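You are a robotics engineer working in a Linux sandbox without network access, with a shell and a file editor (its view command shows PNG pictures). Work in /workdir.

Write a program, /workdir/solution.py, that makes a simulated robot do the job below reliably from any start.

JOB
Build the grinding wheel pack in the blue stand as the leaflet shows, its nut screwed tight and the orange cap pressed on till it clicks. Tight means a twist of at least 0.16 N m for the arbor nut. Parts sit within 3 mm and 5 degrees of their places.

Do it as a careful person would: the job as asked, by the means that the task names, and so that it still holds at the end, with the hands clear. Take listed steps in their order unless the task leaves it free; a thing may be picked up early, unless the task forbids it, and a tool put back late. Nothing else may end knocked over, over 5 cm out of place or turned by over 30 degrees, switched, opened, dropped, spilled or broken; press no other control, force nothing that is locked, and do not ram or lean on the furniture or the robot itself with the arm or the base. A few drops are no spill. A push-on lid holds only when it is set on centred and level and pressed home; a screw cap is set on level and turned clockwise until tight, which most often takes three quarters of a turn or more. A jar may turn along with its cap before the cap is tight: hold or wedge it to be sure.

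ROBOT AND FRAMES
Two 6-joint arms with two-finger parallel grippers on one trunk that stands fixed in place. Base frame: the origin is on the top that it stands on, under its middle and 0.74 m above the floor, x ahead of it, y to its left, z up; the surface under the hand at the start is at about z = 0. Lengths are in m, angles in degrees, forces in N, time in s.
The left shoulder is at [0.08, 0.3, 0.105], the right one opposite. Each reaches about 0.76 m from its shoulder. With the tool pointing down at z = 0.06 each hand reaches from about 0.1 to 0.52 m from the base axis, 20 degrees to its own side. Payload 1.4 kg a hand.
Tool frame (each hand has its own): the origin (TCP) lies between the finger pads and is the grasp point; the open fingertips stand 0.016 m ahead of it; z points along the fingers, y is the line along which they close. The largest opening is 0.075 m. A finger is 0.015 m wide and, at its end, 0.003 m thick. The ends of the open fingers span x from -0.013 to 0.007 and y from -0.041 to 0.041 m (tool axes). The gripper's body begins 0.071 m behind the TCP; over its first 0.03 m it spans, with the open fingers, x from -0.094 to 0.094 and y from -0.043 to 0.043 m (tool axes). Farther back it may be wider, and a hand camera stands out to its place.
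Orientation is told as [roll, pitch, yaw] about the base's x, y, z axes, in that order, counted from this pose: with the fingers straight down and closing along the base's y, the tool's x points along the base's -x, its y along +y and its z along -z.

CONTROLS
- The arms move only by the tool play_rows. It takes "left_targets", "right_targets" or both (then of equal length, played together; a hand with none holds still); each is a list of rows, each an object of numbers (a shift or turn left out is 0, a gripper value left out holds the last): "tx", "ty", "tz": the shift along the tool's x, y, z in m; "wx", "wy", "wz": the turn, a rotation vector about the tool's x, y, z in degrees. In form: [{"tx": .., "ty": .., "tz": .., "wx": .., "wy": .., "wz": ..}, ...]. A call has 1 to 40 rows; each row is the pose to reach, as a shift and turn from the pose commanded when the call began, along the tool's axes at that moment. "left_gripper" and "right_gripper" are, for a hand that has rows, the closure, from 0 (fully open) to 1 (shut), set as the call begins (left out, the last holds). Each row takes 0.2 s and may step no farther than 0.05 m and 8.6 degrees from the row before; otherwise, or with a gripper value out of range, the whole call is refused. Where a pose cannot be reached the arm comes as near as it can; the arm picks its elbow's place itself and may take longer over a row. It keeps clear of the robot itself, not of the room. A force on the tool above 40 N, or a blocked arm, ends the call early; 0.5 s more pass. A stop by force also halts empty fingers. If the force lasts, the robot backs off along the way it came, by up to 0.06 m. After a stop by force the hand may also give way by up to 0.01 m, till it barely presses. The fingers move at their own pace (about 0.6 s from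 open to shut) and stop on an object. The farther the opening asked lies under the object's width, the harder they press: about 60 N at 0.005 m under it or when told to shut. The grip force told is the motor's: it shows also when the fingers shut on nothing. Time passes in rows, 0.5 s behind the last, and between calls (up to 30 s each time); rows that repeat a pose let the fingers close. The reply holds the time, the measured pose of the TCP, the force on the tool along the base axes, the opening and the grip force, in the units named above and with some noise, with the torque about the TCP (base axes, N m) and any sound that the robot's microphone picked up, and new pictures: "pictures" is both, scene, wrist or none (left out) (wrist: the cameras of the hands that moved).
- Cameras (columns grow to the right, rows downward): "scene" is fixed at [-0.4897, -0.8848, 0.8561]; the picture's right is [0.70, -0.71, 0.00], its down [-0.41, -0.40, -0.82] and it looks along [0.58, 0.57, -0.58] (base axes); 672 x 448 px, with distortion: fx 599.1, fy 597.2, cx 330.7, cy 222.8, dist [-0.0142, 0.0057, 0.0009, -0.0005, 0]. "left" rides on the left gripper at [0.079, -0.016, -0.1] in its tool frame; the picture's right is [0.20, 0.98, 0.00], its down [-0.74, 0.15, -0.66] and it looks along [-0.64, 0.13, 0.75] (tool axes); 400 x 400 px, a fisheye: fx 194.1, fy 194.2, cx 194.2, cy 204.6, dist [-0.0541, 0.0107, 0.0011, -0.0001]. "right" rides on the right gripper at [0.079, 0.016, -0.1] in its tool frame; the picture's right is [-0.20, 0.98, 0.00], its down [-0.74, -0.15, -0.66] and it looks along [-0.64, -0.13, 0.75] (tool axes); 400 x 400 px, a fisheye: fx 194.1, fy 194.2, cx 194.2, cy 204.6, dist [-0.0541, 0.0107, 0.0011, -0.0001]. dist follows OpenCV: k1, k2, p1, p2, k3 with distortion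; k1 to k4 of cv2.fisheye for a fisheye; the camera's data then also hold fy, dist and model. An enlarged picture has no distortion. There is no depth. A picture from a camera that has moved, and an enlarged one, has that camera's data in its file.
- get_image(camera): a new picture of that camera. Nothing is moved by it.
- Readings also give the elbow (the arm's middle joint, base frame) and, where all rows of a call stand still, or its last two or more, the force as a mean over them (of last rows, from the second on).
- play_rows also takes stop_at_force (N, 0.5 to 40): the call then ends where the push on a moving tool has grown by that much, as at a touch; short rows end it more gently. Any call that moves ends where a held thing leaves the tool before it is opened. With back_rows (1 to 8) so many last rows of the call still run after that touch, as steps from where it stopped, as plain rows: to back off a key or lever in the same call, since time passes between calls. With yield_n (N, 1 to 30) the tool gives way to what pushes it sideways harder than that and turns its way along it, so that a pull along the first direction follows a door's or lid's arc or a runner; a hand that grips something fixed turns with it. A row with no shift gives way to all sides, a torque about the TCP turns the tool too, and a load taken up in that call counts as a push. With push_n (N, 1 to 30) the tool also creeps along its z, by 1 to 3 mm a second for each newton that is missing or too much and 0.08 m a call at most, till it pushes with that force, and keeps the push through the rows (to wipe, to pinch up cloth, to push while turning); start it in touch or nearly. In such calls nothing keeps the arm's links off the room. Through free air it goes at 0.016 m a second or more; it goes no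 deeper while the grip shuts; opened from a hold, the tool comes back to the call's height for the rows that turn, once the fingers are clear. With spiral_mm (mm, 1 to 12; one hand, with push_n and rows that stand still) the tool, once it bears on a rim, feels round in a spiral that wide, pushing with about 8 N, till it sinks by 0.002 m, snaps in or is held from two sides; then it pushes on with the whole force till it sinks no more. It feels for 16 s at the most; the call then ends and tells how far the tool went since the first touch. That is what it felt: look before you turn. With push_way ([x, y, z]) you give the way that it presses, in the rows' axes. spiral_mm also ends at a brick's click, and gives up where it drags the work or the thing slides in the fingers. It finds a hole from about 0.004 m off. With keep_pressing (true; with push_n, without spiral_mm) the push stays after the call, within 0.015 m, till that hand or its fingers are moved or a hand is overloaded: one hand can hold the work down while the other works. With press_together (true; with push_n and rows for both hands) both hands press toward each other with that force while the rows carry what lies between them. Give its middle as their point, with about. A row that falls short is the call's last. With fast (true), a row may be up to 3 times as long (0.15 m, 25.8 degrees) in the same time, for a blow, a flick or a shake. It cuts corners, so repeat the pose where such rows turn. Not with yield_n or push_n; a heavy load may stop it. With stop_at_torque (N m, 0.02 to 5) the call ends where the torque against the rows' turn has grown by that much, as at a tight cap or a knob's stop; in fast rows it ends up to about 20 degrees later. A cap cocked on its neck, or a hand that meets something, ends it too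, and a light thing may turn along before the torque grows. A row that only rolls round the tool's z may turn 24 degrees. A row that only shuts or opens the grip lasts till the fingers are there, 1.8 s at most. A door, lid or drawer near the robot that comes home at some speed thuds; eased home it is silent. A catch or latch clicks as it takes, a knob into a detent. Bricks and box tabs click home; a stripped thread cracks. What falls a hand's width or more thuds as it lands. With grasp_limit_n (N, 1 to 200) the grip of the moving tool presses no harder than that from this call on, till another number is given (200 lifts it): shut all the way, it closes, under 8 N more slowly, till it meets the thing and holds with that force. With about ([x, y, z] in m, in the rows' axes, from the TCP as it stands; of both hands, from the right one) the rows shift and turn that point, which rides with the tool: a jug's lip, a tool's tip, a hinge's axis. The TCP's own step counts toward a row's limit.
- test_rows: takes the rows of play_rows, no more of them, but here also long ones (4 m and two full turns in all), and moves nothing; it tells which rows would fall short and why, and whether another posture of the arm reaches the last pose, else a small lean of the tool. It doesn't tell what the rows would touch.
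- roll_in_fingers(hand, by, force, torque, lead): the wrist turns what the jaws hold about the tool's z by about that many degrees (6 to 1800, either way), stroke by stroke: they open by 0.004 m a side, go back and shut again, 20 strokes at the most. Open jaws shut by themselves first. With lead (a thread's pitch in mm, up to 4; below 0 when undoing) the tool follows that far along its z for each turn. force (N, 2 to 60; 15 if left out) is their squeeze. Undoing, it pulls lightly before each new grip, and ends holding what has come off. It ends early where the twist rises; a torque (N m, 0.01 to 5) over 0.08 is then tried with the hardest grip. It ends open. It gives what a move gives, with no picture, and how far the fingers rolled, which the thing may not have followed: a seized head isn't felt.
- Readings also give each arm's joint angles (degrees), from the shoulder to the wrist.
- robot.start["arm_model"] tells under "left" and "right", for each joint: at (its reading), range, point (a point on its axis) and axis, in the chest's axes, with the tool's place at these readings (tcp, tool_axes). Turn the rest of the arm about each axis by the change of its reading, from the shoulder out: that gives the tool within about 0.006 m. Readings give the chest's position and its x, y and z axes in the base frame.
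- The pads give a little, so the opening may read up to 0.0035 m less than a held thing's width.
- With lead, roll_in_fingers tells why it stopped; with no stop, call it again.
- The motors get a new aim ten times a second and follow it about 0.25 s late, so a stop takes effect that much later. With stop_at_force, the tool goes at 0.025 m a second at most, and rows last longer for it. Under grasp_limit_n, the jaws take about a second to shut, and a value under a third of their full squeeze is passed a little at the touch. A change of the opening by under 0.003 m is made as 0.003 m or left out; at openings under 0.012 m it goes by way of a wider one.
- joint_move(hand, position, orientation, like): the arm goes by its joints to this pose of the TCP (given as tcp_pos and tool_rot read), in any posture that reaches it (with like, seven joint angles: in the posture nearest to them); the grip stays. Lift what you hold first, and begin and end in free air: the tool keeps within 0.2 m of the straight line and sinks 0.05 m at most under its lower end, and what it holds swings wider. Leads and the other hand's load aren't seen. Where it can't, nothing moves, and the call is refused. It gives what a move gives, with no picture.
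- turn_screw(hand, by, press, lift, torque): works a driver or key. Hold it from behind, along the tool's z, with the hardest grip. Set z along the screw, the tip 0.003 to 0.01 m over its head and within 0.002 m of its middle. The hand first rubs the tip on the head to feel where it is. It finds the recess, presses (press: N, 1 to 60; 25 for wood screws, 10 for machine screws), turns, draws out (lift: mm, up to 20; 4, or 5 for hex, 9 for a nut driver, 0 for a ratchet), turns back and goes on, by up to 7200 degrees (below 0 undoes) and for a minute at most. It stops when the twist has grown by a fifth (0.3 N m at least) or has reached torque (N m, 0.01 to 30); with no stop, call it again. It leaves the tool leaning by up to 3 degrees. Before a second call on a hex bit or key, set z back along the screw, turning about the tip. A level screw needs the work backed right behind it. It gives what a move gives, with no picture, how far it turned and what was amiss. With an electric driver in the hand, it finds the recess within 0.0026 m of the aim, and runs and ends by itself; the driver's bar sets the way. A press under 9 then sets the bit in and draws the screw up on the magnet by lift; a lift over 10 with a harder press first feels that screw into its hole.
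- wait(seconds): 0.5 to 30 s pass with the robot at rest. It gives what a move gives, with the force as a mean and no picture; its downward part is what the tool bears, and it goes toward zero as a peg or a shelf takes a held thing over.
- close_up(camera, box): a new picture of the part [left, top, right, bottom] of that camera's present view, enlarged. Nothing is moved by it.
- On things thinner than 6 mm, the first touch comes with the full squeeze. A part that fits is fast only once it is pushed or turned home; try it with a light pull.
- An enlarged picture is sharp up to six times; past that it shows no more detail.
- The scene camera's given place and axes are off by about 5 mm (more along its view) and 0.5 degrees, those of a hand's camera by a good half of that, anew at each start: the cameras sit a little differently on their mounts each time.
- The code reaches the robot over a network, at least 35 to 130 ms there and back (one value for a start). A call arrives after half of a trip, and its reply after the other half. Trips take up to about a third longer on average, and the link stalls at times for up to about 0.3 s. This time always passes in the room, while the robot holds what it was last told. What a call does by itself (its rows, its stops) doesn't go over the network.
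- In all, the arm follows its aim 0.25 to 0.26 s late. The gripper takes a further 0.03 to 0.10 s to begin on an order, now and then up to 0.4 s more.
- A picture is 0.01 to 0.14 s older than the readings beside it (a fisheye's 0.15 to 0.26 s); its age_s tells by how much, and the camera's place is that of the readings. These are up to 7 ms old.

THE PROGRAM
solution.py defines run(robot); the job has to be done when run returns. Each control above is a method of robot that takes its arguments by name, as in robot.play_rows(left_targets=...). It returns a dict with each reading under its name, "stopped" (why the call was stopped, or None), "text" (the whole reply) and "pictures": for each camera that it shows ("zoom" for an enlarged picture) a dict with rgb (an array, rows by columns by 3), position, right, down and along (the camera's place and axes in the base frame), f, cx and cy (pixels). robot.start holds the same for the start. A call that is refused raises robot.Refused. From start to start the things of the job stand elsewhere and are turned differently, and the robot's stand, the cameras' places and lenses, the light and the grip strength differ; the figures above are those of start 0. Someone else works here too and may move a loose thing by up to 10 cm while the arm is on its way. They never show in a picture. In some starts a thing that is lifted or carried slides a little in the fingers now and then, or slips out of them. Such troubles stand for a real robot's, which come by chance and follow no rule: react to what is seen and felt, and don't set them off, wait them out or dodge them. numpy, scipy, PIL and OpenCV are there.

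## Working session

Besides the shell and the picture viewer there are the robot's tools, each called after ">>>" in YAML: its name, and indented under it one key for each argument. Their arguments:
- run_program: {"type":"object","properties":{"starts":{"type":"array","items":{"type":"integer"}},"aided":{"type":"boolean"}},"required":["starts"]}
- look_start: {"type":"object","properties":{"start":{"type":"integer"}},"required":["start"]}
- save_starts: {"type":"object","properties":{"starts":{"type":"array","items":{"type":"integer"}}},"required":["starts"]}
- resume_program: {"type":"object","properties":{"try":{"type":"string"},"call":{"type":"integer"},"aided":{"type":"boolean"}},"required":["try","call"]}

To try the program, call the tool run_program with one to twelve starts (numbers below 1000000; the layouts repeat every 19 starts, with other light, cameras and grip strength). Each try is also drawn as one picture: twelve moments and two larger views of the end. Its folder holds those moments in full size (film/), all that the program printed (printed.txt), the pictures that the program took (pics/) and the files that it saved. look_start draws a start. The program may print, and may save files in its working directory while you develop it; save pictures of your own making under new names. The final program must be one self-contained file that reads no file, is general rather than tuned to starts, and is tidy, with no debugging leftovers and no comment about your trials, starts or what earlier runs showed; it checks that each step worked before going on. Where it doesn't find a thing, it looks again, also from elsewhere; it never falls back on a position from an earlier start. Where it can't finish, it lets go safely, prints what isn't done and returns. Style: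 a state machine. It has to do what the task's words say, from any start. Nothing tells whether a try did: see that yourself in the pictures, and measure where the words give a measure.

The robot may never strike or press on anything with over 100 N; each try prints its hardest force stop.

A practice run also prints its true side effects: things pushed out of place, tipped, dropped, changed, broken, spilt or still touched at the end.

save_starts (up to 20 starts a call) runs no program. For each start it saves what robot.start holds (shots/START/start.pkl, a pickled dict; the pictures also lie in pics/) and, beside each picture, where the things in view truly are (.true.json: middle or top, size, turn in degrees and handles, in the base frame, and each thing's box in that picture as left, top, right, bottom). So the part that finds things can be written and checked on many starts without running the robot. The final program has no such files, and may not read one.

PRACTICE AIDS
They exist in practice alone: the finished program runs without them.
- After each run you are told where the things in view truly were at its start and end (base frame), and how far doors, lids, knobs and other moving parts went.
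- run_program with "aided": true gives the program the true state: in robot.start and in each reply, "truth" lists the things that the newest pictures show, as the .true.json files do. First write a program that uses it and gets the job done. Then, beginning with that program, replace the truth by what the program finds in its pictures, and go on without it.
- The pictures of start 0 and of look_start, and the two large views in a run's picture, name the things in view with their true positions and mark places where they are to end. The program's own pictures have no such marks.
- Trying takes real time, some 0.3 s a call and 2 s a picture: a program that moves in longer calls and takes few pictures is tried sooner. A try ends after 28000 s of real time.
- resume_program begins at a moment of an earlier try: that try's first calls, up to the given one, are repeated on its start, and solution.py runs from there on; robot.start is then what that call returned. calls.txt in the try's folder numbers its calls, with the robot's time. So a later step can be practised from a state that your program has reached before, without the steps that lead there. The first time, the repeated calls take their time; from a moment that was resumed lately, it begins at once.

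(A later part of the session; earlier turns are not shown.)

```bash
cd /workdir; cat dev/things.py dev/room.py
```

```text
# ---------------------------------------------------------------- the things of the job

def ring(inner, outer, low, high):
    return [(inner, low), (outer, low), (outer, high), (inner, high)]


class Part:
    """A piece of the pack. Its origin is the middle of its underside; measures are given in mm.

    `seat` is its height in the finished pack, `pinch` how high up its side the fingertips hold it.
    """

    def __init__(self, name, radius, height, seat, pinch, hue, *sections, weight=0.3, lean=30):
        self.name, self.hue, self.sections, self.weight, self.lean = name, hue, sections, weight, lean
        self.radius, self.height, self.seat, self.pinch = np.array([radius, height, seat, pinch]) / 1000
        self.solids = self.lifted(0.0)

    def lifted(self, lift):
        return [Turned(*section, lift=lift) for section in self.sections]

    def outline(self, spare):
        rim = level(np.arange(8) * np.pi / 4) * (self.radius + spare)
        return np.concatenate([rim - UP * spare / 2, rim + UP * (self.height + spare / 2)])


RED, BLUE, YELLOW, GOLD = (2, -1, -1), (-1, -1, 2), (1, 1, -2), (1, 0.3, -1.3)
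GREEN, PURPLE, ORANGE, SLATE, DARK = (-1.5, 2, -0.5), (1, -2, 1), (1, 0, -1), (0, -1, 1), (-1, -1, -1)
WHITE = (1, 1, 1)
ARBOR = Part('arbor', 20, 156, 25, 95, None,
             ([(0, 0), (13, 0), (14.8, 2), (14.8, 20), (20, 20), (20, 39.7), (9.9, 39.7), (9.9, 130.5),
               (7.9, 133), (7.9, 154), (6, 156), (0, 156)],), weight=4.7)
NUT = Part('arbor nut', 20, 12, 159, 3, None, (ring(8.3, 19.8, 0.5, 11.7), DARK), lean=24)
CAP = Part('orange cap', 13, 15, 173.5, 4, 26, ([(0, 0), (13, 0), (13, 13.2), (11.2, 15), (0, 15)], ORANGE), lean=10)
PACK = [
    ARBOR,
    Part('first red spacer', 16, 10, 65, 2, 2, (ring(10.1, 16, 0.5, 9.5), RED), lean=38),
    Part('gold flat wheel', 29, 10, 75, 2, 41, (ring(20.1, 29, 0.3, 9.7), GOLD), (ring(10.3, 20.1, 0.3, 9.7),), lean=36),
    Part('blue spacer', 16, 15, 85, 4, 228, (ring(10.1, 16, 0.5, 14.5), BLUE)),
    Part('green bevel wheel', 28, 12, 100, 1, 130,
         ([(20.1, 0), (28, 0), (28, 5.8), (22.5, 12), (20.1, 12)], GREEN), (ring(10.4, 20.1, 0, 12),)),
    Part('second red spacer', 16, 10, 112, 2, 2, (ring(10.1, 16, 0.5, 9.5), RED)),
    Part('purple cup wheel', 29, 17, 122, 7, 282,
         ([(22.4, 6), (24.8, 6), (29, 14.1), (29, 17), (22.2, 17)], PURPLE), (ring(10.5, 22.4, 0, 6),)),
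    Part('yellow spacer', 16, 22, 128, 13, 53, (ring(10.1, 16, 0.5, 21.5), YELLOW)),
    Part('brass washer', 19, 8, 150, 1.5, 40, (ring(10.4, 18.8, 0.3, 7.7), GOLD)),
    NUT,
    CAP,
]
STAND = [Hull(box_corners([-67, -67, 6.5], [67, 67, 17]), SLATE, 3),
         Turned([(0, 20), (30, 20), (30, 44.8), (15.1, 44.8), (15.1, 24), (0, 24)], SLATE)]
PACK_COVER = [Turned(ring(0, 36, 45, 190))]
STAND_CORNERS = box_corners([-0.085, -0.085, 0], [0.085, 0.085, 0.03])
SOCKET_TOP, ARBOR_TIP, SHAFT_RADIUS, BOARD_TOP = 0.045, 0.181, 0.01, 0.008
BOARD = [Hull(box_corners([-86.5, -129, 1], [86.5, 129, 7]), WHITE, 1)]
LEAFLET = [Hull([(x + z / 2, y, z) for x, y, z in box_corners([0, -210, 0], [3, 210, 265])], WHITE)]
STAND_HUE, DUSTER_HUE = 216, 46
PEGS = np.array([[x, y, 0.008] for x in (-0.043, 0.043) for y in (-0.085, 0.0, 0.085)])
FINGER = (np.array([(7, 0, 16), (7, 2.7, 16), (7, 7.7, -12), (7, 0, -12), (-4, 0, 16), (-15, 0, 4), (-26.3, 0, -12)]),
          np.array([(7, 7.7, -12), (7, 0, -12), (-26.3, 0, -12), (7, 26, -55), (7, 0, -55), (-56, 0, -55)]))
PALM = [Hull(box_corners([-100, -55, -200], [8, 55, -60]))]


def fingers(gap, rounding=0.0):
    return [Hull((piece + [0, 500 * gap, 0]) * [1, side, 1], DARK, rounding) for side in (1, -1) for piece in FINGER]


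# ---------------------------------------------------------------- keeping clear of things

Block = collections.namedtuple('Block', 'placed half is_round')


def cuboid(placed, low, high):
    low, high = np.array(low), np.array(high)
    return Block(placed @ pose(position=(low + high) / 2), (high - low) / 2, False)


def column(placed, radius, low, high):
    return cuboid(placed, [-radius, -radius, low], [radius, radius, high])._replace(is_round=True)


def gap_to(block, point):
    return float(np.linalg.norm(np.maximum(np.abs(apply(inverse(block.placed), point)) - block.half, 0)))


def top(block):
    return block.placed[2, 3] + np.abs(block.placed[2, :3]) @ block.half


def raised(placed, height):
    return pose(position=UP * height) @ placed


def ball_row(start, end, radius, count):
    return np.column_stack([np.linspace(start, end, count), np.full(count, radius)])


def hand_balls(side, gap):
    """Balls (x, y, z, radius) that cover the hand, the more loosely the farther they are from the fingertips."""
    balls = [ball_row([85, 20 if side == 'right' else -20, -112], [10, 0, -120], 21, 4),
             ball_row([-44, 0, -125], [-44, 0, -170], 44, 2)]
    balls += [ball_row([-84, y, z], [0, y, z], 14, 5) for y in (-33, -11, 11, 33) for z in (-83, -100)]
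    for z, thick, radius in ((16, 3, 0), (12, 3.5, 0.5), (6, 4.5, 1.5), (-2, 6, 3), (-12, 8, 4), (-25, 13, 5), (-40, 19, 5), (-58, 26, 5)):
        for y in np.outer([1, -1], 500 * gap + np.array([radius, thick])).ravel():
            balls.append(ball_row([7, y, z], [z - 20, y, z], radius, min(6, 2 + (16 - z) // 4)))
    return np.concatenate(balls) / 1000


def load_balls(part, hold):
    if part is ARBOR:
        balls = ball_row(UP * 0.018, UP * 0.14, 0.02, 7)
    else:
        rim = level(np.arange(8) * np.pi / 4) * (part.radius - part.height / 3) + UP * part.height / 2
        balls = np.column_stack([rim, np.full(8, part.height / 2)])
    return move_balls(hold, balls)


def move_balls(placed, balls):
    return np.column_stack([apply(placed, balls[:, :3]), balls[:, 3]])


LINK_BALLS = [ball_row([0.02, 0, 0.25], [0.02, 0, 0.369], 0.05, 3), ball_row([0.06, 0, 0.42], [0.265, 0, 0.429], 0.047, 6),
              ball_row([0.31, 0, 0.36], [0.34, 0, 0.355], 0.042, 2)]
SURROUNDINGS = [cuboid(np.eye(4), [-1, -2, -1], [2, 2, 0]), column(np.eye(4), 0.048, 0, 0.1),
                column(pose(rot([0, -0.31, 0]), UP * 0.08), 0.028, 0, 0.7)]
SURROUNDINGS += [column(pose(position=base), 0.055, 0, 0.123) for base in BASES.values()]
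SURROUNDINGS += [cuboid(pose(position=base), [-0.06, -0.092, 0], [0.036, 0.092, 0.05]) for base in BASES.values()]


class Space:
    """The free space of one arm among these blocks."""

    def __init__(self, side, blocks, hand):
        self.side, self.hand = side, hand
        self.into = np.array([inverse(block.placed)[:3] for block in blocks])
        self.half = np.array([block.half for block in blocks])[:, :, None]
        self.is_round = np.array([block.is_round for block in blocks])

    def clearance(self, q):
        if margin(q) < 0.05:
            return -1.0
        frames = chain(self.side, q)
        hand = move_balls(frames[-1] @ TOOL_AT_ZERO, self.hand)
        shoulder, elbow = apply(frames[1], JOINT_POINTS[1:3])
        upper, away = elbow - shoulder, hand[:, :3] - shoulder
        away -= np.outer(np.clip(away @ upper / (upper @ upper), 0, 1), upper)
        off_own_arm = (np.linalg.norm(away, axis=1) - hand[:, 3]).min() - 0.042
        return min(off_own_arm, self.distance(np.concatenate([hand, *map(move_balls, frames[1:], LINK_BALLS)])))

    def distance(self, balls):
        local = np.abs(self.into[:, :, :3] @ balls[:, :3].T + self.into[:, :, 3:])
        local[self.is_round, 0] = np.hypot(local[self.is_round, 0], local[self.is_round, 1])
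        local[self.is_round, 1] = 0.0
        beyond = local - self.half
        outside = np.maximum(beyond, 0)
        distance = np.sqrt((outside * outside).sum(1)) + np.minimum(beyond.max(1), 0)
        return float((distance.min(0) - balls[:, 3]).min())

    def room_at(self, tool):
        return self.clearance(ik(self.side, tool))

    def _stopovers(self, q):
        tool = fk(self.side, q)
        poses = [raised(tool, lift) for lift in (0.03, 0.08, 0.14)]
        poses.append(pose(tool_axes(q[0], 0.55), [*tool[:2, 3], 0.23]))
        poses += [pose(tool_axes(q[0], 0.5), BASES[self.side] + level(q[0]) * out + UP * height)
                  for out, height in ((0.22, 0.14), (0.25, 0.25), (0.35, 0.26))]
        scattered = [near for near in np.random.default_rng(0).normal(q, 0.3, (100, 6)) if 0.08 < fk(self.side, near)[2, 3] < 0.3]
        return [way for way in [*(ik(self.side, tool) for tool in poses), *scattered] if self.clearance(way) > 0.012]

    def route(self, start, goal):
        """Joint angles that lead from start to goal, by the shortest free way over some stopovers."""
        ends = [(fk(self.side, q)[:3, 3], self.clearance(q) - 0.002) for q in (start, goal)]

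        def is_free(first, last):
            for q in joint_line(self.side, first, last, 0.012, 0.1):
                tcp = fk(self.side, q)[:3, 3]
                if self.clearance(q) < min(0.02, *(room + 0.1 * np.linalg.norm(tcp - end) for end, room in ends)):
                    return False
            return True

        if is_free(start, goal):
            return joint_line(self.side, start, goal, 0.03, 0.09)
        nodes = np.array([start, goal, *(way for q in (start, goal, (start + goal) / 2) for way in self._stopovers(q))])
        lengths = np.linalg.norm((nodes[:, None] - nodes) * [1, 1, 1, 0.5, 0.3, 0.2], axis=2) + 0.1
        queue, reached = [(0.0, 0.0, [0])], set()
        while queue:
            _, gone, way = heapq.heappop(queue)
            if way[-1] in reached or len(way) > 1 and not is_free(*nodes[way[-2:]]):
                continue
            if way[-1] == 1:
                return [q for a, b in zip(way, way[1:]) for q in joint_line(self.side, nodes[a], nodes[b], 0.03, 0.09)]
            reached.add(way[-1])
            for node, length in enumerate(gone + lengths[way[-1]]):
                heapq.heappush(queue, (length + lengths[node, 1], length, way + [node]))
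        raise NoWay('there is no free way')


def grasp_pose(part, heading, lean, lift=0.0):
    """The tool's pose in the frame of a part that it holds with the fingers' lowest corner just short of the axis."""
    axes = tool_axes(heading, lean)
    corner = axes @ [0.007, 0.0, 0.016]
    return pose(axes, UP * (part.pinch + lift) - level(heading) * np.interp(lean, [0, 0.7], [0.005, 0.001]) - corner)


def board_blocks(placed, holders):
    blocks = [cuboid(placed, [-0.0875, -0.13, -0.01], [0.0875, 0.13, 0.008])]
    blocks += [column(placed @ pose(position=peg), 0.01, -0.01, 0.005) for peg in PEGS]
    return blocks + [cuboid(pose(placed[:3, :3], holder[:3, 3] * [1, 1, 0]), [-0.03, -0.03, 0], [0.03, 0.03, 0.029]) for holder in holders]


def leaflet_blocks(placed):
    """`placed` is the middle of the leaflet's front foot."""
    return [cuboid(placed, [0, -0.21, -0.01], [0.19, 0.21, 0.015]), cuboid(unspun(placed), [0.26, -2, -1], [1, 2, 1]),
            cuboid(placed @ pose(rot([0, np.arctan(0.5), 0])), [0, -0.21, 0], [0.03, 0.21, 0.3])]


def part_blocks(part, placed):
    if part is ARBOR:
        return [column(placed, part.radius, 0, 0.04), column(placed, SHAFT_RADIUS, 0, part.height)]
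    return [column(placed, part.radius, 0, part.height)]


def stand_blocks(placed, mounted):
    blocks = [cuboid(placed, [-0.07, -0.07, 0], [0.07, 0.07, 0.02]), column(placed, 0.03, 0, SOCKET_TOP)]
    blocks += [cuboid(unspun(placed), [-1, side - 0.4, -1], [1, side + 0.4, 1]) for side in (-1, 1)]
    return blocks + [column(placed, block.half[0], 0, top(block)) for part in mounted
                     for block in part_blocks(part, raised(placed, part.seat))]
```

```bash
cd /workdir; cat dev/see.py dev/debug.py
```

```text
# ---------------------------------------------------------------- searching the table

CELL = 0.004
TABLE = np.stack(np.meshgrid(np.arange(-0.1, 0.8, CELL), np.arange(-0.85, 0.85, CELL), 0.0, indexing='ij'), -1)[:, :, 0]
FISHEYE_FIELD = np.radians(62)
SIGHT = 1.65


def hue_gap(hue, other):
    return np.abs((hue - other + 180) % 360 - 180)


def round_probes(inner, outer, height):
    rim = level(np.arange(10) * np.pi / 5)
    return np.stack([rim * inner, rim * outer], 1) + UP * height


def square_probes(half_x, half_y, spare):
    """Pairs of points just inside and just outside a level rectangle."""
    shares = (-0.75, -0.25, 0.25, 0.75)
    pairs = [[(side * (half_x + out), share * half_y, 0) for out in (-spare, spare)] for side in (-1, 1) for share in shares]
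    pairs += [[(share * half_x, side * (half_y + out), 0) for out in (-spare, spare)] for side in (-1, 1) for share in shares]
    return np.array(pairs)


class Chart:
    """A hand camera's whole picture, laid out over the table."""

    def __init__(self, view):
        self.view, self.layers = view, {}
        self.hue, self.saturation, self.value = cv2.split(cv2.cvtColor(view.tone, cv2.COLOR_RGB2HSV))
        grid = np.stack(np.meshgrid(np.arange(2, view.size[0], 4), np.arange(2, view.size[1], 4)), -1)
        rays = view.rays(grid.reshape(-1, 2))
        hidden = rays[:, 2] < np.cos(FISHEYE_FIELD)
        for cover, where in view.covers:
            hidden |= nearest_solid(cover, where, rays) >= 0
        self.hidden = cv2.resize(hidden.reshape(grid.shape[:2]).astype(np.float32), tuple(view.size)) > 0

    def coloured(self, hue):
        return self.saturation * np.exp(-(hue_gap(self.hue, hue) / 18) ** 2) * np.minimum(self.value / 30, 1)

    def dark(self):
        return -np.log(self.value + 10) - self.saturation / 2

    def pale(self):
        return np.log(self.value * (1 - self.saturation) + 10)

    def layer(self, likeness, height):
        """The likeness as it shows at this height over every place on the table; nan where that is hidden."""
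        height = round(height, 2)
        if height not in self.layers:
            self.layers[height] = self.view.pixels(apply(inverse(self.view.frame), TABLE + UP * height)).astype(np.float32)
        likeness = np.where(self.hidden, np.nan, likeness).astype(np.float32)
        return cv2.remap(likeness, self.layers[height], None, cv2.INTER_LINEAR, borderValue=np.nan)

    def scores(self, likeness, probes):
        """For every place on the table: how much the likeness falls from the inner probes to the outer ones."""
        def probe(point):
            return np.roll(self.layer(likeness, point[2]), -np.round(point[:2] / CELL).astype(int), (0, 1))

        falls = np.nan_to_num([probe(inner) - probe(outer) for inner, outer in probes])
        return (falls / (np.abs(falls) + 0.2)).mean(0)

    def spots_like(self, part):
        likeness = self.dark() if part.hue is None else self.coloured(part.hue)
        scores = self.scores(likeness, round_probes(0.8 * part.radius, part.radius + 0.012, 0.02))
        scores[np.linalg.norm(TABLE - self.view.frame[:3, 3], axis=2) > SIGHT * self.view.frame[2, 3]] = -1
        return [(score, raised(spot, 0.004)) for score, spot in peaks([scores], [0.0], 0.03, 2) if score > (0.6 if part is NUT else 0.35)]

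    def arbor_spots(self, boards):
        spots = [pose(position=peg) for board in boards for peg in apply(board, PEGS)]
        seen = [inverse(self.view.frame) @ spot for spot in spots]
        scored = [(slide_over(self.view, ARBOR.solids, placed, 0.01)[0], spot) for spot, placed in zip(spots, seen)
                  if np.linalg.norm(placed[:3, 3]) < min(1.4 * placed[2, 3], SIGHT * self.view.frame[2, 3])]
        return sorted(scored, key=lambda pair: -pair[0])[:1]


def peaks(scores, yaws, apart, count):
    """The best (score, pose) pairs that lie apart, from one score table for each yaw."""
    best, turn, found = np.max(scores, 0), np.argmax(scores, 0), []
    for _ in range(count):
        cell = np.unravel_index(best.argmax(), best.shape)
        found.append((float(best[cell]), pose(rot(UP * yaws[turn[cell]]), TABLE[cell])))
        best[np.linalg.norm(TABLE - TABLE[cell], axis=2) < apart] = -1
    return found


def outlines(charts, likeness, probes, yaws, count):
    """Where the charts together show an outline best."""
    yaws = np.radians(yaws)
    scores = [sum(chart.scores(likeness(chart), probes @ rot(UP * yaw).T) for chart in charts) for yaw in yaws]
    return peaks(scores, yaws, 0.2, count)


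def stand_spots(chart):
    return outlines([chart], lambda chart: chart.coloured(STAND_HUE), square_probes(0.07, 0.07, 0.014) + UP * 0.01, range(-40, 50, 10), 2)


def best_fit(charts, solids, guess, doubt):
    """The fit in the picture that tells most about the solids' place."""
    fits = [locate(chart.view, solids, guess, doubt, (4, 3, 2, 1)) for chart in charts]
    return max(fits, key=lambda fit: fit.match ** 6 * np.linalg.det(fit.information[:2, :2]) ** 0.5)


def find_flat(charts, solids, probes, yaws, count):
    found = []
    for _, guess in outlines(charts, Chart.pale, probes, yaws, count):
        fit = best_fit(charts, solids, guess, spread([0.008, 0.008, 0.001], [0.003, 0.003, 0.1]))
        if fit.match > 0.45:
            found.append(on_table(fit.placed))
    return found


def find_boards(charts):
    return find_flat(charts, BOARD, square_probes(0.0875, 0.13, 0.016) + UP * BOARD_TOP, range(-90, 90, 15), 2)


def find_leaflets(charts):
    sheet = (square_probes(0.148, 0.21, 0.02) + [0.148, 0, 0]) @ rot([0, -np.arctan(2), 0]).T
    return find_flat(charts, LEAFLET, sheet, range(-24, 25, 8), 1)


def find_duster(charts):
    """Blocks over the broad patches that all charts show in the duster's colour."""
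    seen = np.fmin.reduce([chart.layer(chart.coloured(DUSTER_HUE), 0.02) for chart in charts])
    patch = cv2.morphologyEx((seen > 0.25).astype(np.uint8), cv2.MORPH_OPEN, np.ones((11, 11)))
    strips = [TABLE[row:row + 6][patch[row:row + 6] > 0] for row in range(0, len(TABLE), 6)]
    return [cuboid(np.eye(4), cells.min(0), cells.max(0) + UP * 0.06) for cells in strips if len(cells)]


def colour_share(view, part, placed):
    """How much of what should be the part's coloured surface has its colour."""
    grid = np.stack(np.meshgrid(*(np.linspace(0, side - 1, 50) for side in view.size)), -1)
    rays = view.rays(grid.reshape(-1, 2))
    far = depths(part.solids, inverse(view.frame) @ placed, rays)
    shows = far[0] < np.min([*far[1:], *(depths(*cover, rays).min(0) for cover in view.covers)], 0)
    hue, saturation, value = cv2.cvtColor(view.sample(grid), cv2.COLOR_RGB2HSV).reshape(-1, 3)[shows].T
    if part.hue is not None:
        suits = np.exp(-(hue_gap(hue, part.hue) / 18) ** 2) * (saturation > 0.42)
    else:
        suits = (saturation * value < 16) & (value < 90) if part is NUT else saturation < 0.35
    return float(suits.sum() / (len(suits) + 1))


def alike(part, other):
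    return part is other or None not in (part.hue, other.hue) and hue_gap(part.hue, other.hue) < 20


def identify(view, parts, spot, least):
    """The one of these parts that the picture shows near the spot, with its pose; None if it shows none."""
    fits = [locate(view, part.solids, spot, spread([0.012, 0.012, 0.006], 0.01 if part is ARBOR else 0.3)) for part in parts]
    scores = [fit.match * colour_share(view, part, fit.placed) * (abs(fit.placed[2, 3] - 0.01) < 0.025) for part, fit in zip(parts, fits)]
    best = int(np.argmax(scores))
    return (parts[best], unspun(fits[best].placed)) if scores[best] > least else None


# ===== DEBUG LAYER =====
import pickle, time, traceback, functools as _ft
np.set_printoptions(precision=1, suppress=True, linewidth=200)
_U=np.array([1e3]*3+[57.3]*3); _LOG=open('log.txt','w'); _IMS=[]; _FITS=[]; _G={'n':0,'truth':{},'t':0}
def _p(*a): print('[%d %.0fs]'%(_G['n'],_G['t']),*a,file=_LOG,flush=True)
class _Robot:
    def __init__(s,r): s.r=r; s.start=r.start; s.Refused=r.Refused; s._see(r.start)
    def _see(s,o):
        if o.get('truth'):
            names={t['name'] for t in o['truth']}
            for n in names:
                new=[t for t in o['truth'] if t['name']==n]
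                _G['truth'][n]=new+[t for t in _G['truth'].get(n,[]) if all(t['centre']!=u['centre'] for u in new)][:(2 if n=='red spacer' else 1)-len(new)]
    def __getattr__(s,name):
        def call(**k):
            o=getattr(s.r,name)(**k); _G['n']+=1; _G['t']=o.get('time_s',_G['t']); s._see(o)
            extra=[l for l in o['text'].split('\n') if l and not l.startswith(('left_','right_','chest','time_s','truth')) and 'joints allow' not in l and 'icture' not in l and 'every row is' not in l]
            if extra and name not in ('close_up','get_image'): _p('   TEXT',name,extra)
            if name=='wait': _p('   WAIT')
            if 'leant' in o['text']: print(_G['n'],extra[0][:60])
            return o
        return call
def _draw(view,solids,placed,label):
    img=(255*(view.rgb/255)**.7).astype('uint8')
    try:
        _,at,n,_,o=contour(view,solids,placed,7)
        for a,oo in zip(at,o): cv2.circle(img,tuple(int(v*16) for v in a),12,(255,0,255) if oo else (0,255,255),-1,cv2.LINE_AA,4)
    except Exception: pass
    img=cv2.resize(img,(400,400)); cv2.putText(img,label,(4,18),0,.55,(0,0,0),3); cv2.putText(img,label,(4,18),0,.55,(255,255,0),1)
    return img
_TN={'arbor':'grinding arbor','orange cap':'thread cap','first red spacer':'red spacer','second red spacer':'red spacer'}
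_locate=locate
def locate(view,solids,guess,doubt,*a,**k):
    f=_locate(view,solids,guess,doubt,*a,**k)
    part=[p for p in PACK if p.solids is solids]; name=part[0].name if part else 'stand' if solids[0] is STAND[0] else 'other'
    s=''
    if part and _G['truth'].get(_TN.get(name,name)):
        c=apply(f.placed,UP*part[0].height/2); t=min(_G['truth'][_TN.get(name,name)],key=lambda t:np.linalg.norm(t['centre']-c))
        s='| vs truth %s tilt %s'%((c-t['centre'])*1000,t['tilt'])
    _p('  fit#%d'%len(_IMS),name,'m %.2f'%f.match,'at',f.placed[:3,3]*1000,'tilt %.1f'%np.degrees(np.arccos(np.clip(f.placed[2,2],-1,1))),'moved',difference(f.placed,guess)*_U,s)
    _IMS.append(cv2.imencode('.jpg',_draw(view,solids,inverse(view.frame)@f.placed,'%d %s %.2f'%(len(_IMS),name,f.match))[...,::-1],[1,88])[1])
    _FITS.append(dict(name=name,n=getattr(view,'_n',0),frame=view.frame,guess=guess,doubt=doubt,fit=tuple(f),a=a))
    return f
_vi=View.__init__
def _vinit(s,p): _vi(s,p); s._n=_G['n']
View.__init__=_vinit
_follow=Arm.follow
def _fol(s,path,gap=None,**k):
    _follow(s,path,gap,**k); r=s.reply
    _p('    move',s.side[0],len(path),'miss',difference(s.tool,fk(s.side,path[-1]))*_U,'lead',np.degrees(s.lead),'F',np.array(r.get(s.side+'_mean force',r[s.side+'_ft_force'])),'T',r[s.side+'_wrist_torque'],'z %.1f'%(s.tool[2,3]*1000))
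Arm.follow=_fol
_grip=Arm.grip
def _gr(s,*a,**k): _grip(s,*a,**k); _p('    grip',a,'gap %.1f'%(s.gap*1000),s.reply[s.side+'_gripper_force'])
Arm.grip=_gr
import io, zlib, base64
_STATES={}
_CLS={c.__name__:c for c in list(globals().values()) if isinstance(c,type) and c.__module__==Job.__module__}
class _Pk(pickle.Pickler):
    def persistent_id(s,o):
        if isinstance(o,Part): return ('part',PACK.index(o))
        if isinstance(o,_Robot): return ('robot',0)
        if isinstance(o,type) and _CLS.get(o.__name__) is o: return ('cls',o.__name__)
        if isinstance(o,np.ndarray) and o.size>50000: return ('none',0)
def _dump(job):
    b=io.BytesIO(); _Pk(b).dump(job); return base64.b64encode(zlib.compress(b.getvalue())).decode()
def _undump(txt,robot):
    u=pickle.Unpickler(io.BytesIO(zlib.decompress(base64.b64decode(txt))))
    class U(pickle.Unpickler):
        def persistent_load(s,p): return {'part':lambda:PACK[p[1]],'robot':lambda:robot,'cls':lambda:_CLS[p[1]],'none':lambda:None}[p[0]]()
    return U(io.BytesIO(zlib.decompress(base64.b64decode(txt)))).load()
def _wrap(name):
    f=getattr(Job,name)
    def g(s,*a,**k):
        _STATES[_G['n']]=(name,_dump(s))
        _G['job']=s; _p('==',name,s.part.name if len(s.mounted)<len(PACK) else '')
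        try: return f(s,*a,**k)
        except Setback as e: _p('!! SETBACK',e); print('setback',_G['n'],name,s.part.name if len(s.mounted)<len(PACK) else '',':',str(e)[-75:][:50] if 'stopped' in str(e) else e); raise
    setattr(Job,name,g)
for _s in State:
    if hasattr(Job,_s.name.lower()): _wrap(_s.name.lower())
_pg=Bench.grasps
def _plan(s,*a,**k):
    for g in _pg(s,*a,**k):
        _p('  grasp',g.arm.side,'turn %.0f lean %.0f lift %s'%(np.degrees(g.heading-g.arm.bearing(a[1][:3,3])),np.degrees(g.lean),g.lift),g.roll); yield g
Bench.grasps=_plan
_run=run
def run(robot):
    t=time.process_time()
    try: _run(_Robot(robot))
    except Setback: pass
    except Exception: print(traceback.format_exc()[-700:])
    finally:
        pickle.dump(_STATES,open('states.pkl','wb')); pickle.dump((_IMS,_FITS),open('fits.pkl','wb')); print('calls',_G['n'],'cpu %.0f'%(time.process_time()-t))
_note=Bench.note
def _nt(s,part,placed): _p('  note',part.name,placed[:3,3]*1000); return _note(s,part,placed)
Bench.note=_nt
def _tr(*names):
    T=_G['truth']; return ' | '.join('%s %s y%s t%s'%(n[-5:],T[n][0]['centre'],T[n][0]['yaw'],T[n][0]['tilt']) for n in names if n in T)
_twist=Bench.twist
def _tw(s,b,push=0.,**k):
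    a=s.turn; t=_twist(s,b,push,**k); T=_G['truth']
    if a>b: _p('  twist push %s Tz %.2f z %.1f'%(push,t,s.load_height*1000),_tr('arbor nut','grinding arbor'),'rel %s'%((T['arbor nut'][0]['yaw']-T['grinding arbor'][0]['yaw'])%360) if 'arbor nut' in T else '')
    return t
Bench.twist=_tw
_cs=colour_share
def colour_share(v,part,pl):
    c=_cs(v,part,pl); _p('    colour',part.name,'%.2f'%c); return c
```

```bash
cd /workdir; cat dev/kin.py dev/cam.py
```

```text
import collections
import contextlib
import enum
import heapq
import itertools

import cv2
import numpy as np
from scipy.optimize import least_squares
from scipy.spatial import ConvexHull
from scipy.spatial.transform import Rotation

UP = np.array([0.0, 0.0, 1.0])
TOOL_DOWN = np.diag([-1.0, 1.0, -1.0])


def unit(v):
    return v / np.linalg.norm(v, axis=-1, keepdims=True)


def level(heading):
    return np.stack([np.cos(heading), np.sin(heading), np.zeros_like(heading)], -1)


def rot(vector):
    return cv2.Rodrigues(np.asarray(vector, float))[0]


def rotvec(matrix):
    return cv2.Rodrigues(np.ascontiguousarray(matrix))[0].ravel()


def pose(rotation=np.eye(3), position=(0.0, 0.0, 0.0)):
    matrix = np.eye(4)
    matrix[:3, :3], matrix[:3, 3] = rotation, position
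    return matrix


def inverse(matrix):
    return pose(matrix[:3, :3].T, -matrix[:3, :3].T @ matrix[:3, 3])


def apply(matrix, points):
    return np.asarray(points) @ matrix[:3, :3].T + matrix[:3, 3]


def nudge(placed, change):
    """The pose shifted and turned about its own origin, along the axes that it is given in."""
    return pose(rot(change[3:]) @ placed[:3, :3], placed[:3, 3] + change[:3])


def difference(placed, base):
    return np.concatenate([placed[:3, 3] - base[:3, 3], rotvec(placed[:3, :3] @ base[:3, :3].T)])


def swing(source, target):
    """The least turn that takes one unit vector to another."""
    across = np.cross(source, target) + [1e-9, 0.0, 0.0]
    return rot(unit(across) * np.arctan2(np.linalg.norm(across), source @ target))


def unspun(placed):
    return pose(swing(UP, placed[:3, 2]), placed[:3, 3])


def on_table(placed):
    return pose(rot(UP * rotvec(placed[:3, :3])[2]), placed[:3, 3] * [1, 1, 0])


def tool_axes(heading, lean):
    """Fingers down, leaning by `lean` toward `heading`, closing level and across it (radians)."""
    return rot(UP * heading) @ rot([0.0, -lean, 0.0]) @ TOOL_DOWN


JOINT_POINTS = np.array([[0, 0, .0641], [.02, 0, .105], [.02, 0, .369], [.265, 0, .429], [.265, 0, .355], [.265, 0, .355]])
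JOINT_AXES = np.array([[0, 0, 1], [0, 1, 0], [0, 1, 0], [0, 1, 0], [-1, 0, 0], [0, 0, -1]], float)
JOINT_ZERO = np.radians([0, 0, 90, 90, 90, 0])
# The elbow's range stops short of the stretched arm, where the joints answer too keenly to the tool's pose.
JOINT_LOW = np.radians([-148, -53, 38, -88, 2, -118]) - JOINT_ZERO
JOINT_HIGH = np.radians([148, 118, 175, 88, 178, 118]) - JOINT_ZERO
TOOL_AT_ZERO = pose(TOOL_DOWN, [.221, 0, .1887])
BASES = {'left': np.array([.06, .3, 0]), 'right': np.array([.06, -.3, 0])}


def chain(side, q):
    frame, frames = pose(position=BASES[side]), []
    for point, axis, angle in zip(JOINT_POINTS, JOINT_AXES, q):
        turn = rot(axis * angle)
        frame = frame @ pose(turn, point - turn @ point)
        frames.append(frame)
    return frames


def fk(side, q):
    return chain(side, q)[-1] @ TOOL_AT_ZERO


def jacobian(side, q):
    frames = chain(side, q)
    tcp = (frames[-1] @ TOOL_AT_ZERO)[:3, 3]
    axes = np.array([frame[:3, :3] @ axis for frame, axis in zip(frames, JOINT_AXES)])
    points = np.array([apply(frame, point) for frame, point in zip(frames, JOINT_POINTS)])
    return np.vstack([np.cross(axes, tcp - points).T, axes.T])


def own_weight(q):
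    """The torques (N m) that the arm's weight puts on its joints."""
    upper, fore, pitch = np.cumsum(q[1:4])
    hand = 0.8 * np.cos(q[4]) + 1.17
    wrist = -hand * np.sin(pitch)
    elbow = wrist + 5.36 * np.cos(fore) + 1.52 * np.sin(fore)
    return np.array([0.0, elbow + 8.97 * np.sin(upper), elbow, wrist, -0.8 * np.cos(pitch) * np.sin(q[4]), 0.0])


def ik(side, tool):
    wrist = apply(tool, [-.044, 0, -.1663]) - BASES[side]
    q1 = np.arctan2(wrist[1], wrist[0])
    axes = rot(UP * -q1) @ tool[:3, :3]
    z = axes[:, 2]
    pitch = np.arctan2(-z[0], -z[2])
    q5 = -np.arcsin(np.clip(z[1], -1, 1))
    rest = rot([q5, 0, 0]) @ rot([0, -pitch, 0]) @ axes @ TOOL_DOWN
    q6 = -np.arctan2(rest[1, 0], rest[0, 0])
    ahead = np.hypot(wrist[0], wrist[1]) + .074 * np.sin(pitch) - .02
    above = wrist[2] + .074 * np.cos(pitch) - .105
    upper, fore, span = .264, np.hypot(.245, .06), np.hypot(ahead, above)
    if span >= upper + fore or span < .02:
        return None
    q2 = np.arctan2(ahead, above) - np.arccos((upper ** 2 + span ** 2 - fore ** 2) / (2 * upper * span))
    q3 = np.arccos((span ** 2 - upper ** 2 - fore ** 2) / (2 * upper * fore)) - np.arctan2(.245, .06)
    return np.array([q1, q2, q3, pitch - q2 - q3, q5, q6])


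def margin(q):
    return -1.0 if q is None else float(np.min(np.minimum(q - JOINT_LOW, JOINT_HIGH - q)))


def read_pose(reply, side):
    return pose(Rotation.from_euler('xyz', reply[side + '_tool_rot'], degrees=True).as_matrix() @ TOOL_DOWN, reply[side + '_tcp_pos'])


def euler(tool):
    return [float(v) for v in Rotation.from_matrix(tool[:3, :3] @ TOOL_DOWN).as_euler('xyz', degrees=True)]


class View:
    """A picture with its lens; `frame` is the camera's pose in the base frame."""

    def __init__(self, picture):
        self.rgb = np.ascontiguousarray(picture['rgb'], np.uint8)
        self.size = np.array(self.rgb.shape[1::-1])
        self.focal = np.array([picture['f'], picture.get('fy', picture['f'])])
        self.centre = np.array([picture['cx'], picture['cy']])
        self.model, self.dist = picture.get('model'), picture.get('dist')
        left, _, right = np.linalg.svd(np.array([picture['right'], picture['down'], picture['along']]).T)
        self.told = pose(left @ right, picture['position'])
        self.frame = self.told
        self.covers = []
        self.tone = cv2.GaussianBlur(self.rgb.astype(np.float32), (0, 0), 0.9)
        self.grain = 1.0 + 1.5 * float(np.median(np.linalg.norm(self.tone[2:] - self.tone[:-2], axis=2)))

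    def _bend(self, angle):
        return angle * np.polyval([*self.dist[::-1], 1.0], angle ** 2)

    def _distort(self, flat):
        k1, k2, p1, p2, k3 = self.dist
        x, y = flat[..., 0], flat[..., 1]
        r2 = x * x + y * y
        gain = 1 + r2 * (k1 + r2 * (k2 + r2 * k3))
        return np.stack([x * gain + 2 * p1 * x * y + p2 * (r2 + 2 * x * x),
                         y * gain + 2 * p2 * x * y + p1 * (r2 + 2 * y * y)], -1)

    def pixels(self, points):
        """Where points, given in the camera's axes, show."""
        points = np.asarray(points, float)
        if self.model == 'fisheye':
            radius = np.linalg.norm(points[..., :2], axis=-1, keepdims=True) + 1e-12
            flat = points[..., :2] / radius * self._bend(np.arctan2(radius, points[..., 2:]))
        else:
            flat = points[..., :2] / np.maximum(points[..., 2:], 1e-3)
            if self.model == 'radial':
                flat = self._distort(np.clip(flat, -2, 2))
        return flat * self.focal + self.centre

    def rays(self, pixels):
        """Unit lines of sight, in the camera's axes."""
        seen = (np.asarray(pixels, float) - self.centre) / self.focal
        if self.model == 'fisheye':
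            radius = np.linalg.norm(seen, axis=-1, keepdims=True) + 1e-12
            angle = radius.copy()
            for _ in range(6):
                angle += radius - self._bend(angle)
            return np.concatenate([seen / radius * np.sin(angle), np.cos(angle)], -1)
        flat = seen.copy()
        for _ in range(4 if self.model == 'radial' else 0):
            flat += seen - self._distort(flat)
        return unit(np.concatenate([flat, np.ones_like(flat[..., :1])], -1))

    def sample(self, at):
        at = np.asarray(at, np.float32)
        return cv2.remap(self.tone, at[..., 0], at[..., 1], cv2.INTER_LINEAR, borderMode=cv2.BORDER_REPLICATE)

    def zoom_box(self, points):
        """The smallest box whose enlargement shows these points (camera axes)."""
        flat = np.clip(points[:, :2] / np.maximum(points[:, 2:], 1e-3), -1.5, 1.5)
        low, high = flat.min(0), flat.max(0)
        corners = np.array([[x, y, 1.0] for x in (low[0], high[0]) for y in (low[1], high[1])])
        at = self.pixels(corners)
        box = np.array([at[:2, 0].max(), at[::2, 1].max(), at[2:, 0].min(), at[1::2, 1].min()])
        return [int(v) for v in np.clip(np.round(box), 0, np.tile(self.size, 2))]
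```

```bash
cd /workdir; cat dev/shapes.py; for d in runs/037*; do echo $d $(grep -c WAIT $d/log.txt); done; grep -B3 -A3 WAIT runs/037_start12/log.txt | head -50 | cut -c1-220
```

```text
# ---------------------------------------------------------------- solids, and fitting them to a picture

class Turned:
    """A solid of revolution about z, from its section: (radius, height) in mm, anticlockwise."""

    def __init__(self, section, tint=(0, 0, 0), lift=0.0):
        self.tint = np.array(tint, float)
        self.corner = np.array(section, float) / 1000 + [0.0, lift]
        self.step = np.roll(self.corner, -1, 0) - self.corner
        self.length = np.linalg.norm(self.step, axis=1)
        self.normal = self.step[:, ::-1] * [1, -1] / self.length[:, None]

    def hit(self, eye, rays):
        """How far along each ray from the eye the solid begins."""
        nr, nz = self.normal.T
        rest = (self.normal * self.corner).sum(1) - nz * eye[2]
        rise = rays[:, 2:] * nz
        a = nr ** 2 * (rays[:, :2] ** 2).sum(1, keepdims=True) - rise ** 2 + 1e-18
        b = nr ** 2 * (rays[:, :2] @ eye[:2])[:, None] + rest * rise
        c = nr ** 2 * (eye[:2] @ eye[:2]) - rest ** 2
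        root = np.sqrt(np.maximum(b * b - a * c, 0))
        far = np.stack([(-b - root) / a, (-b + root) / a])
        r = np.hypot(eye[0] + far * rays[:, :1], eye[1] + far * rays[:, 1:2]) - self.corner[:, 0]
        z = eye[2] + far * rays[:, 2:] - self.corner[:, 1]
        along = (r * self.step[:, 0] + z * self.step[:, 1]) / self.length ** 2
        real = (np.abs(r * nr + z * nz) < 1e-6) & (along >= 0) & (along <= 1) & (far > 0)
        return np.where(real, far, np.inf).min((0, 2))

    def edges(self, eye, spacing):
        """Points on the rims and flanks that may show, with their tangents."""
        bearing, distance = np.arctan2(eye[1], eye[0]), np.hypot(*eye[:2]) + 1e-9
        for k, (radius, height) in enumerate(self.corner):
            if radius > 0:
                out = level(np.linspace(0, 2 * np.pi, max(12, int(2 * np.pi * radius / spacing)), endpoint=False))
                sight = np.stack([out @ eye - radius, np.full(len(out), eye[2] - height)], 1)
                out = out[(sight @ self.normal[k - 1] > 0) | (sight @ self.normal[k] > 0)]
                yield out * radius + UP * height, np.cross(UP, out)
            nr, nz = self.normal[k]
            cosine = (nr * radius + nz * (height - eye[2])) / (nr * distance) if abs(nr) > 0.1 else 2
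            count = int(self.length[k] / spacing)
            if abs(cosine) < 1 and 2 * radius + self.step[k, 0] > 0 and count:
                section = self.corner[k] + self.step[k] * (np.arange(count)[:, None] + 0.5) / count
                for sign in (1, -1):
                    plane = np.array([level(bearing + sign * np.arccos(cosine)), UP])
                    yield section @ plane, np.tile(unit(self.step[k] @ plane), (count, 1))


class Hull:
    """A convex solid: all that lies within `rounding` of the hull of its corners (mm)."""

    def __init__(self, corners, tint=(0, 0, 0), rounding=0.0):
        self.tint, self.rounding = np.array(tint, float), rounding / 1000
        self.corners = np.array(corners, float) / 1000
        hull = ConvexHull(self.corners)
        self.planes = hull.equations
        self.seams = [(a, b, self.corners[np.intersect1d(hull.simplices[a], hull.simplices[b])])
                      for a, others in enumerate(hull.neighbors) for b in others
                      if a < b and not np.allclose(self.planes[a], self.planes[b])]

    def hit(self, eye, rays):
        slope = rays @ self.planes[:, :3].T + 1e-12
        far = (0.7 * self.rounding - self.planes @ [*eye, 1.0]) / slope
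        enters, leaves = np.where(slope < 0, far, 0).max(1), np.where(slope > 0, far, np.inf).min(1)
        return np.where(enters < leaves, enters, np.inf)

    def edges(self, eye, spacing):
        faces_eye = self.planes @ [*eye, 1.0] > self.rounding
        for a, b, (start, end) in self.seams:
            if faces_eye[a] != faces_eye[b]:
                out = unit(np.cross(eye - start, end - start))
                out *= np.sign(out @ (start - self.corners.mean(0)))
                count = max(1, int(np.linalg.norm(end - start) / spacing))
                spots = (np.arange(count)[:, None] + 0.5) / count
                yield start + spots * (end - start) + out * self.rounding, np.tile(unit(end - start), (count, 1))


def box_corners(low, high):
    return np.array(list(itertools.product(*zip(low, high))), float)


def depths(solids, placed, rays):
    """For each solid, placed in the camera's frame, how far along each ray it begins."""
    eye = inverse(placed)[:3, 3]
    return np.array([solid.hit(eye, rays @ placed[:3, :3]) for solid in solids])


def nearest_solid(solids, placed, rays):
    far = depths(solids, placed, rays)
    return np.where(np.isfinite(far.min(0)), far.argmin(0), -1)


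def contour(view, solids, placed, pixel_spacing=4.0):
    """The edge points that show: model points, pixels, normals, the change of tint across, and which are borders."""
    sight = view.rays(view.size / 2 + np.array([[0, 0], [1, 0], [0, 1]]))
    pixel = np.linalg.norm(placed[:3, 3]) * np.linalg.norm(sight[1:] - sight[0], axis=1).mean()
    pieces = [piece for solid in solids for piece in solid.edges(inverse(placed)[:3, 3], pixel_spacing * pixel)]
    points, tangents = (np.concatenate(column) for column in zip(*pieces))
    seen = apply(placed, points)
    at = view.pixels(seen)
    shows = np.all((at > 3) & (at < view.size - 4), 1)
    for cover, where in [(solids, placed), *view.covers]:
        shows[shows] = depths(cover, where, unit(seen[shows])).min(0) > np.linalg.norm(seen[shows], axis=1) - 0.0003
    points, at = points[shows], at[shows]
    way = view.pixels(apply(placed, points + 1e-4 * tangents[shows])) - at
    normal = unit(way[:, ::-1] * [-1, 1] + 1e-12)
    aside = max(1.0, 0.0012 / pixel) * normal
    before, after = (nearest_solid(solids, placed, view.rays(at + side * aside)) for side in (-1, 1))
    tints = np.array([solid.tint for solid in solids] + [np.zeros(3)])
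    change = tints[before] - tints[after]
    return points, at, normal, change, change.any(1) | ((before < 0) != (after < 0))


def chroma(colours):
    return (colours - colours.mean(-1, keepdims=True)) / (colours.mean(-1, keepdims=True) + 10)


def edge_candidates(view, at, normal, tint, reach):
    """Along each normal: where the picture has edges, and how well each suits the expected change of tint."""
    offsets = np.arange(-reach, reach + 1)
    line = at[:, None] + offsets[:, None] * normal[:, None]
    colours = sum(view.sample(line + side * normal[:, None, ::-1] * [1, -1]) for side in (-1.5, 0, 1.5)) / 3
    fall = colours[:, :-2] - colours[:, 2:]
    slope = np.linalg.norm(fall, axis=2)
    tinted = tint.any(1)
    slope[tinted] = 0.1 * slope[tinted] + np.maximum((fall[tinted] * unit(tint[tinted])[:, None]).sum(2), 0)
    left, mid, right = slope[:, :-2], slope[:, 1:-1], slope[:, 2:]
    where = offsets[2:-2] + np.clip((right - left) / (2 * np.maximum(2 * mid - left - right, 1e-6)), -0.5, 0.5)
    contrast = mid / (colours[:, 2:-2].mean(2) + 20)
    hued = np.ptp(tint, axis=1) > 0
    hue = (chroma(colours[hued]) * unit(tint[hued])[:, None]).sum(2)
    contrast[hued] = 0.3 * contrast[hued] + np.maximum(hue[:, :-4] - hue[:, 4:], 0)
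    strength = ((mid > left) & (mid >= right)) * mid ** 2 / (mid ** 2 + view.grain ** 2)
    return where, strength * contrast / (contrast.max(1, keepdims=True) + 1e-9)


Fit = collections.namedtuple('Fit', 'placed information match')


def fit_edges(view, solids, prior, spread, widths, start=None):
    """Pull the solids' edges onto the picture's, from coarse to fine. Poses are in the camera's frame."""
    placed, firmness = prior if start is None else start, np.linalg.inv(spread)
    is_round = all(isinstance(solid, Turned) for solid in solids)
    for width in widths:
        found = contour(view, solids, placed, 3.0 if width < 3 else 5.0)
        if width > 3:
            found = [column[found[-1]] for column in found]
        points, at, normal, tint, border = found
        if border.sum() < 12:
            return Fit(placed, firmness, 0.0)
        where, strength = edge_candidates(view, at, normal, tint, int(2.5 * width + 4))
        for _ in range(4):
            seen = apply(placed, points)
            now = view.pixels(seen)
            shift = np.stack([((view.pixels(seen + step) - now) * normal).sum(1) for step in 1e-5 * np.eye(3)], 1) / 1e-5
            slopes = np.hstack([shift, np.cross(seen - placed[:3, 3], shift)])
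            gap = where - ((now - at) * normal).sum(1, keepdims=True)
            pull = strength * np.exp(-gap ** 2 / (2 * width ** 2))
            miss = (pull ** 2 * gap).sum(1) / ((pull ** 2).sum(1) + 1e-12)
            trust = pull.max(1) / (pull.max(1) + 0.2)
            weight = trust * np.where(border, 1.0, 0.5) / (2 * width) ** 2
            information = slopes.T @ (slopes * weight[:, None])
            pulled = slopes.T @ (weight * miss) - firmness @ difference(placed, prior)
            spin = np.concatenate([np.zeros(3), placed[:3, 2]]) * (1e4 if is_round else 0.0)
            placed = nudge(placed, np.linalg.solve(information + firmness + np.outer(spin, spin), pulled))
    return Fit(placed, information, float(pull.max(1)[border].mean()))


def slide_over(view, solids, placed, span):
    """Slide the solids' borders over the picture, up to `span` metres: the best contrast met, and the pose there."""
    _, at, normal, tint, border = contour(view, solids, placed, 9.0)
    if border.sum() < 8:
        return 0.0, placed
    at, normal, tint = at[border], normal[border], tint[border]
    stride = max(2.0, np.ptp(at, axis=0).mean() / 30)
    count = int(min(span / np.linalg.norm(placed[:3, 3]) * view.focal[0] / stride, 20)) + 1
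    shifts = stride * np.array(list(itertools.product(range(-count, count + 1), repeat=2)))
    before, after = (view.sample(shifts[:, None] + at + side * stride * normal) for side in (-1, 1))
    fall = (before - after) / ((before + after).mean(2, keepdims=True) / 2 + 20)
    hued = np.ptp(tint, axis=1) > 0
    fall[:, hued] = (chroma(before) - chroma(after))[:, hued]
    contrast = np.where(tint.any(1), (fall * unit(tint + 1e-9)).sum(2), 0.5 * np.linalg.norm(fall, axis=2))
    scores = (contrast / (np.abs(contrast) + 0.25)).mean(1)
    sight = view.rays(view.pixels(placed[:3, 3]) + shifts[scores.argmax()])
    return float(scores.max()), pose(swing(unit(placed[:3, 3]), sight)) @ placed
runs/037_start12 96
runs/037_start13 208
runs/037_start14 247
runs/037_start17 338
runs/037_start22 244
runs/037_start24 235
runs/037_start28 58
runs/037_start30 107
[11 18s]   fit#1 stand m 0.89 at [288.   10.6  -4.9] tilt 1.7 moved [ 4.   0.6 -4.9 -1.1 -1.3 -3.2] 
[12 24s]     move r 17 miss [-0.7 -2.6  4.3 -0.9  0.1 -0.5] lead [-0.6 -1.  -0.3 -1.6  0.4 -0.9] F [ 2.5  0.5 -0.3] T [0.13, 0.06, 0.0] z 254.3
[13 31s]     move l 26 miss [-1.1  1.9 -1.6  0.6  1.   0.1] lead [-0.8  0.4  1.3  0.5  0.9  0.6] F [-0.4  1.1  2.5] T [0.04, -0.07, 0.11] z 208.4
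[15 32s]    WAIT
[17 33s]    WAIT
[18 33s]   fit#2 other m 0.71 at [236.4 164.3 208.9] tilt 157.9 moved [ 0.8 -6.7  0.7 -0.  -0.  -0. ] 
[19 33s]   fit#3 stand m 0.90 at [296.9  11.8  -3.2] tilt 0.1 moved [ 0.4  0.2 -3.2  0.  -0.1 -0.4] 
[20 37s]     move l 12 miss [-2.1 -2.6  0.  -0.7  0.5 -0.3] lead [-0.5  0.8 -1.4 -0.7 -1.3 -0.8] F [ 0.1  4.6 -5. ] T [0.04, 0.1, -0.07] z 210.0
--
[31 56s]   fit#9 other m 0.72 at [141.5 -97.1 210.6] tilt 157.8 moved [-0.4 -1.2  2.6 -0.1 -0.   0. ] 
[32 56s]   fit#10 stand m 0.85 at [292.6  17.3   0.4] tilt 0.3 moved [-0.8  3.7  0.4  0.3  0.   0. ] 
[33 60s]     move r 12 miss [-0.2 -0.6 -1.3 -0.2 -0.1 -0.3] lead [-0.7  0.9 -1.3 -1.2 -1.3 -1.2] F [-3.5 -1.8 -4.3] T [-0.13, 0.07, -0.13] z 208.7
[35 61s]    WAIT
[36 61s]   fit#11 other m 0.76 at [ 246.2 -133.7  208.9] tilt 160.1 moved [ 0.1 -0.1  0.1 -0.  -0.1  0.1] 
[37 61s]   fit#12 stand m 0.89 at [293.5  14.7  -0.5] tilt 0.9 moved [ 2.   2.3 -0.5  0.9 -0.2 -0.1] 
[38 65s]     move r 6 miss [-2.   0.3 -1.2  0.1  0.3  0.2] lead [ 0.3 -0.8  0.6  1.4  1.3  0.8] F [3.  1.3 2.2] T [0.12, -0.01, 0.1] z 198.8
[39 65s]   fit#13 stand m 0.90 at [289.9  11.9   0.3] tilt 0.2 moved [-1.2 -0.6  0.3  0.1  0.1  0.1] 
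[40 68s]     move r 6 miss [ 1.8 -4.  -0.2 -0.3 -0.1 -0.6] lead [-0.1  1.1  0.6 -1.7  0.9 -0.7] F [-1.7  0.   2.9] T [-0.07, 0.15, -0.01] z 219.8
[42 69s]    WAIT
[43 69s]   fit#14 stand m 0.90 at [293.3  11.6  -0.3] tilt 0.1 moved [ 2.4 -0.7 -0.3  0.   0.1 -0.4] 
[44 72s]     move r 3 miss [ 0.6 -1.1 -1.7  0.  -0.1  0.1] lead [ 0.6  1.5 -1.8  1.8 -1.1 -0.8] F [-3.4 -4.3 -3.9] T [0.04, -0.1, -0.11] z 198.3
[46 73s]    WAIT
[48 74s]    WAIT
[50 75s]    WAIT
[52 76s]    WAIT
[52 76s]   fit#15 stand m 0.87 at [290.4  15.3  -1.6] tilt 0.7 moved [ 0.4  2.8 -1.6  0.7 -0.2  0.2] 
[52 76s] == map arbor
[53 82s]     move r 21 miss [-2.4 -1.5 -0.2 -0.6  0.8 -0.3] lead [-0.5 -0.8  0.6  1.6 -0.1  1. ] F [ 2.5 -1.4  2.5] T [-0.13, -0.04, 0.03] z 249.8
--
[56 91s]     move l 8 miss [-1.4  1.6 -2.2 -0.   0.5 -0. ] lead [ 0.1 -0.9  0.3 -0.9 -1.1  0.2] F [ 2.3 -2.5  3.2] T [-0.02, 0.14, 0.04] z 217.8
[58 94s]     move l 7 miss [-1.  -1.3  1.5  0.3 -0.4 -0.2] lead [ 0.8  1.  -1.5 -0.9 -0.4 -0.4] F [-3.5 -1.2 -4. ] T [-0.01, 0.09, -0.03] z 221.5
[60 96s]     move l 7 miss [-0.2  1.5  0.3  0.4  0.2  0.4] lead [ 0.5  0.7 -1.4 -0.8  1.1  0.7] F [-1.1 -3.4 -3.2] T [-0.01, 0.14, 0.07] z 220.3
[62 98s]    WAIT
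[64 99s]    WAIT
[66 100s]    WAIT
[68 101s]    WAIT
[69 103s]     move l 4 miss [-0.8 -0.5 -0.2  0.1  0.3  0.2] lead [ 0.7 -0.9 -1.5 -1.   1.2  0.7] F [ 1.5 -1.5 -3.7] T [-0.06, 0.1, 0.1] z 249.8
[70 105s]     move r 4 miss [-0.3 -0.1 -2.1  0.4  0.4 -0.3] lead [ 0.6  0.8  0.4  1.5 -1.1  0.7] F [-1.4 -0.9  0.8] T [-0.12, -0.05, 0.02] z 217.9
[72 108s]     move r 7 miss [ 0.1  1.3  1.2  0.4 -0.2  0.1] lead [ 0.6 -0.8 -1.2  0.9 -0.7 -1. ] F [ 0.5 -1.8 -3.6] T [-0.03, -0.06, -0.09] z 221.2
[74 109s]    WAIT
[76 110s]    WAIT
[78 111s]    WAIT
[80 112s]    WAIT
[81 115s]     move r 7 miss [0.4 1.7 0.4 0.3 0.2 0.4] lead [ 0.6  0.7  0.8 -0.1  1.  -0.7] F [ 0.1 -1.1  2.5] T [0.1, 0.04, 0.0] z 220.4
[83 118s]     move r 7 miss [ 0.5  1.4  0.7  0.3  0.5 -0. ] lead [ 1.  -1.1  1.   0.   1.5  1. ] F [3.5 3.3 4.2] T [0.02, 0.03, 0.12] z 220.7
[84 118s]   fit#16 other m 0.50 at [327.7 251.6  -0.7] tilt 0.1 moved [ 3.7  1.6 -0.7  0.   0.1  0.3] 
--
[84 118s] == search arbor
[85 130s]     move r 24 miss [ 1.  -2.7  2.5 -1.1  0.1 -0. ] lead [-0.8 -1.  -0.9 -1.1  0.3  0.9] F [ 1.5  1.4 -3.1] T [0.03, 0.05, 0.09] z 252.5
[86 136s]     move l 24 miss [-4.   1.2 -4.   0.1  1.7 -1.4] lead [-0.8  1.   0.3  1.  -1.  -0.6] F [1.1 0.2 1.3] T [-0.07, 0.05, -0.05] z 216.0
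```

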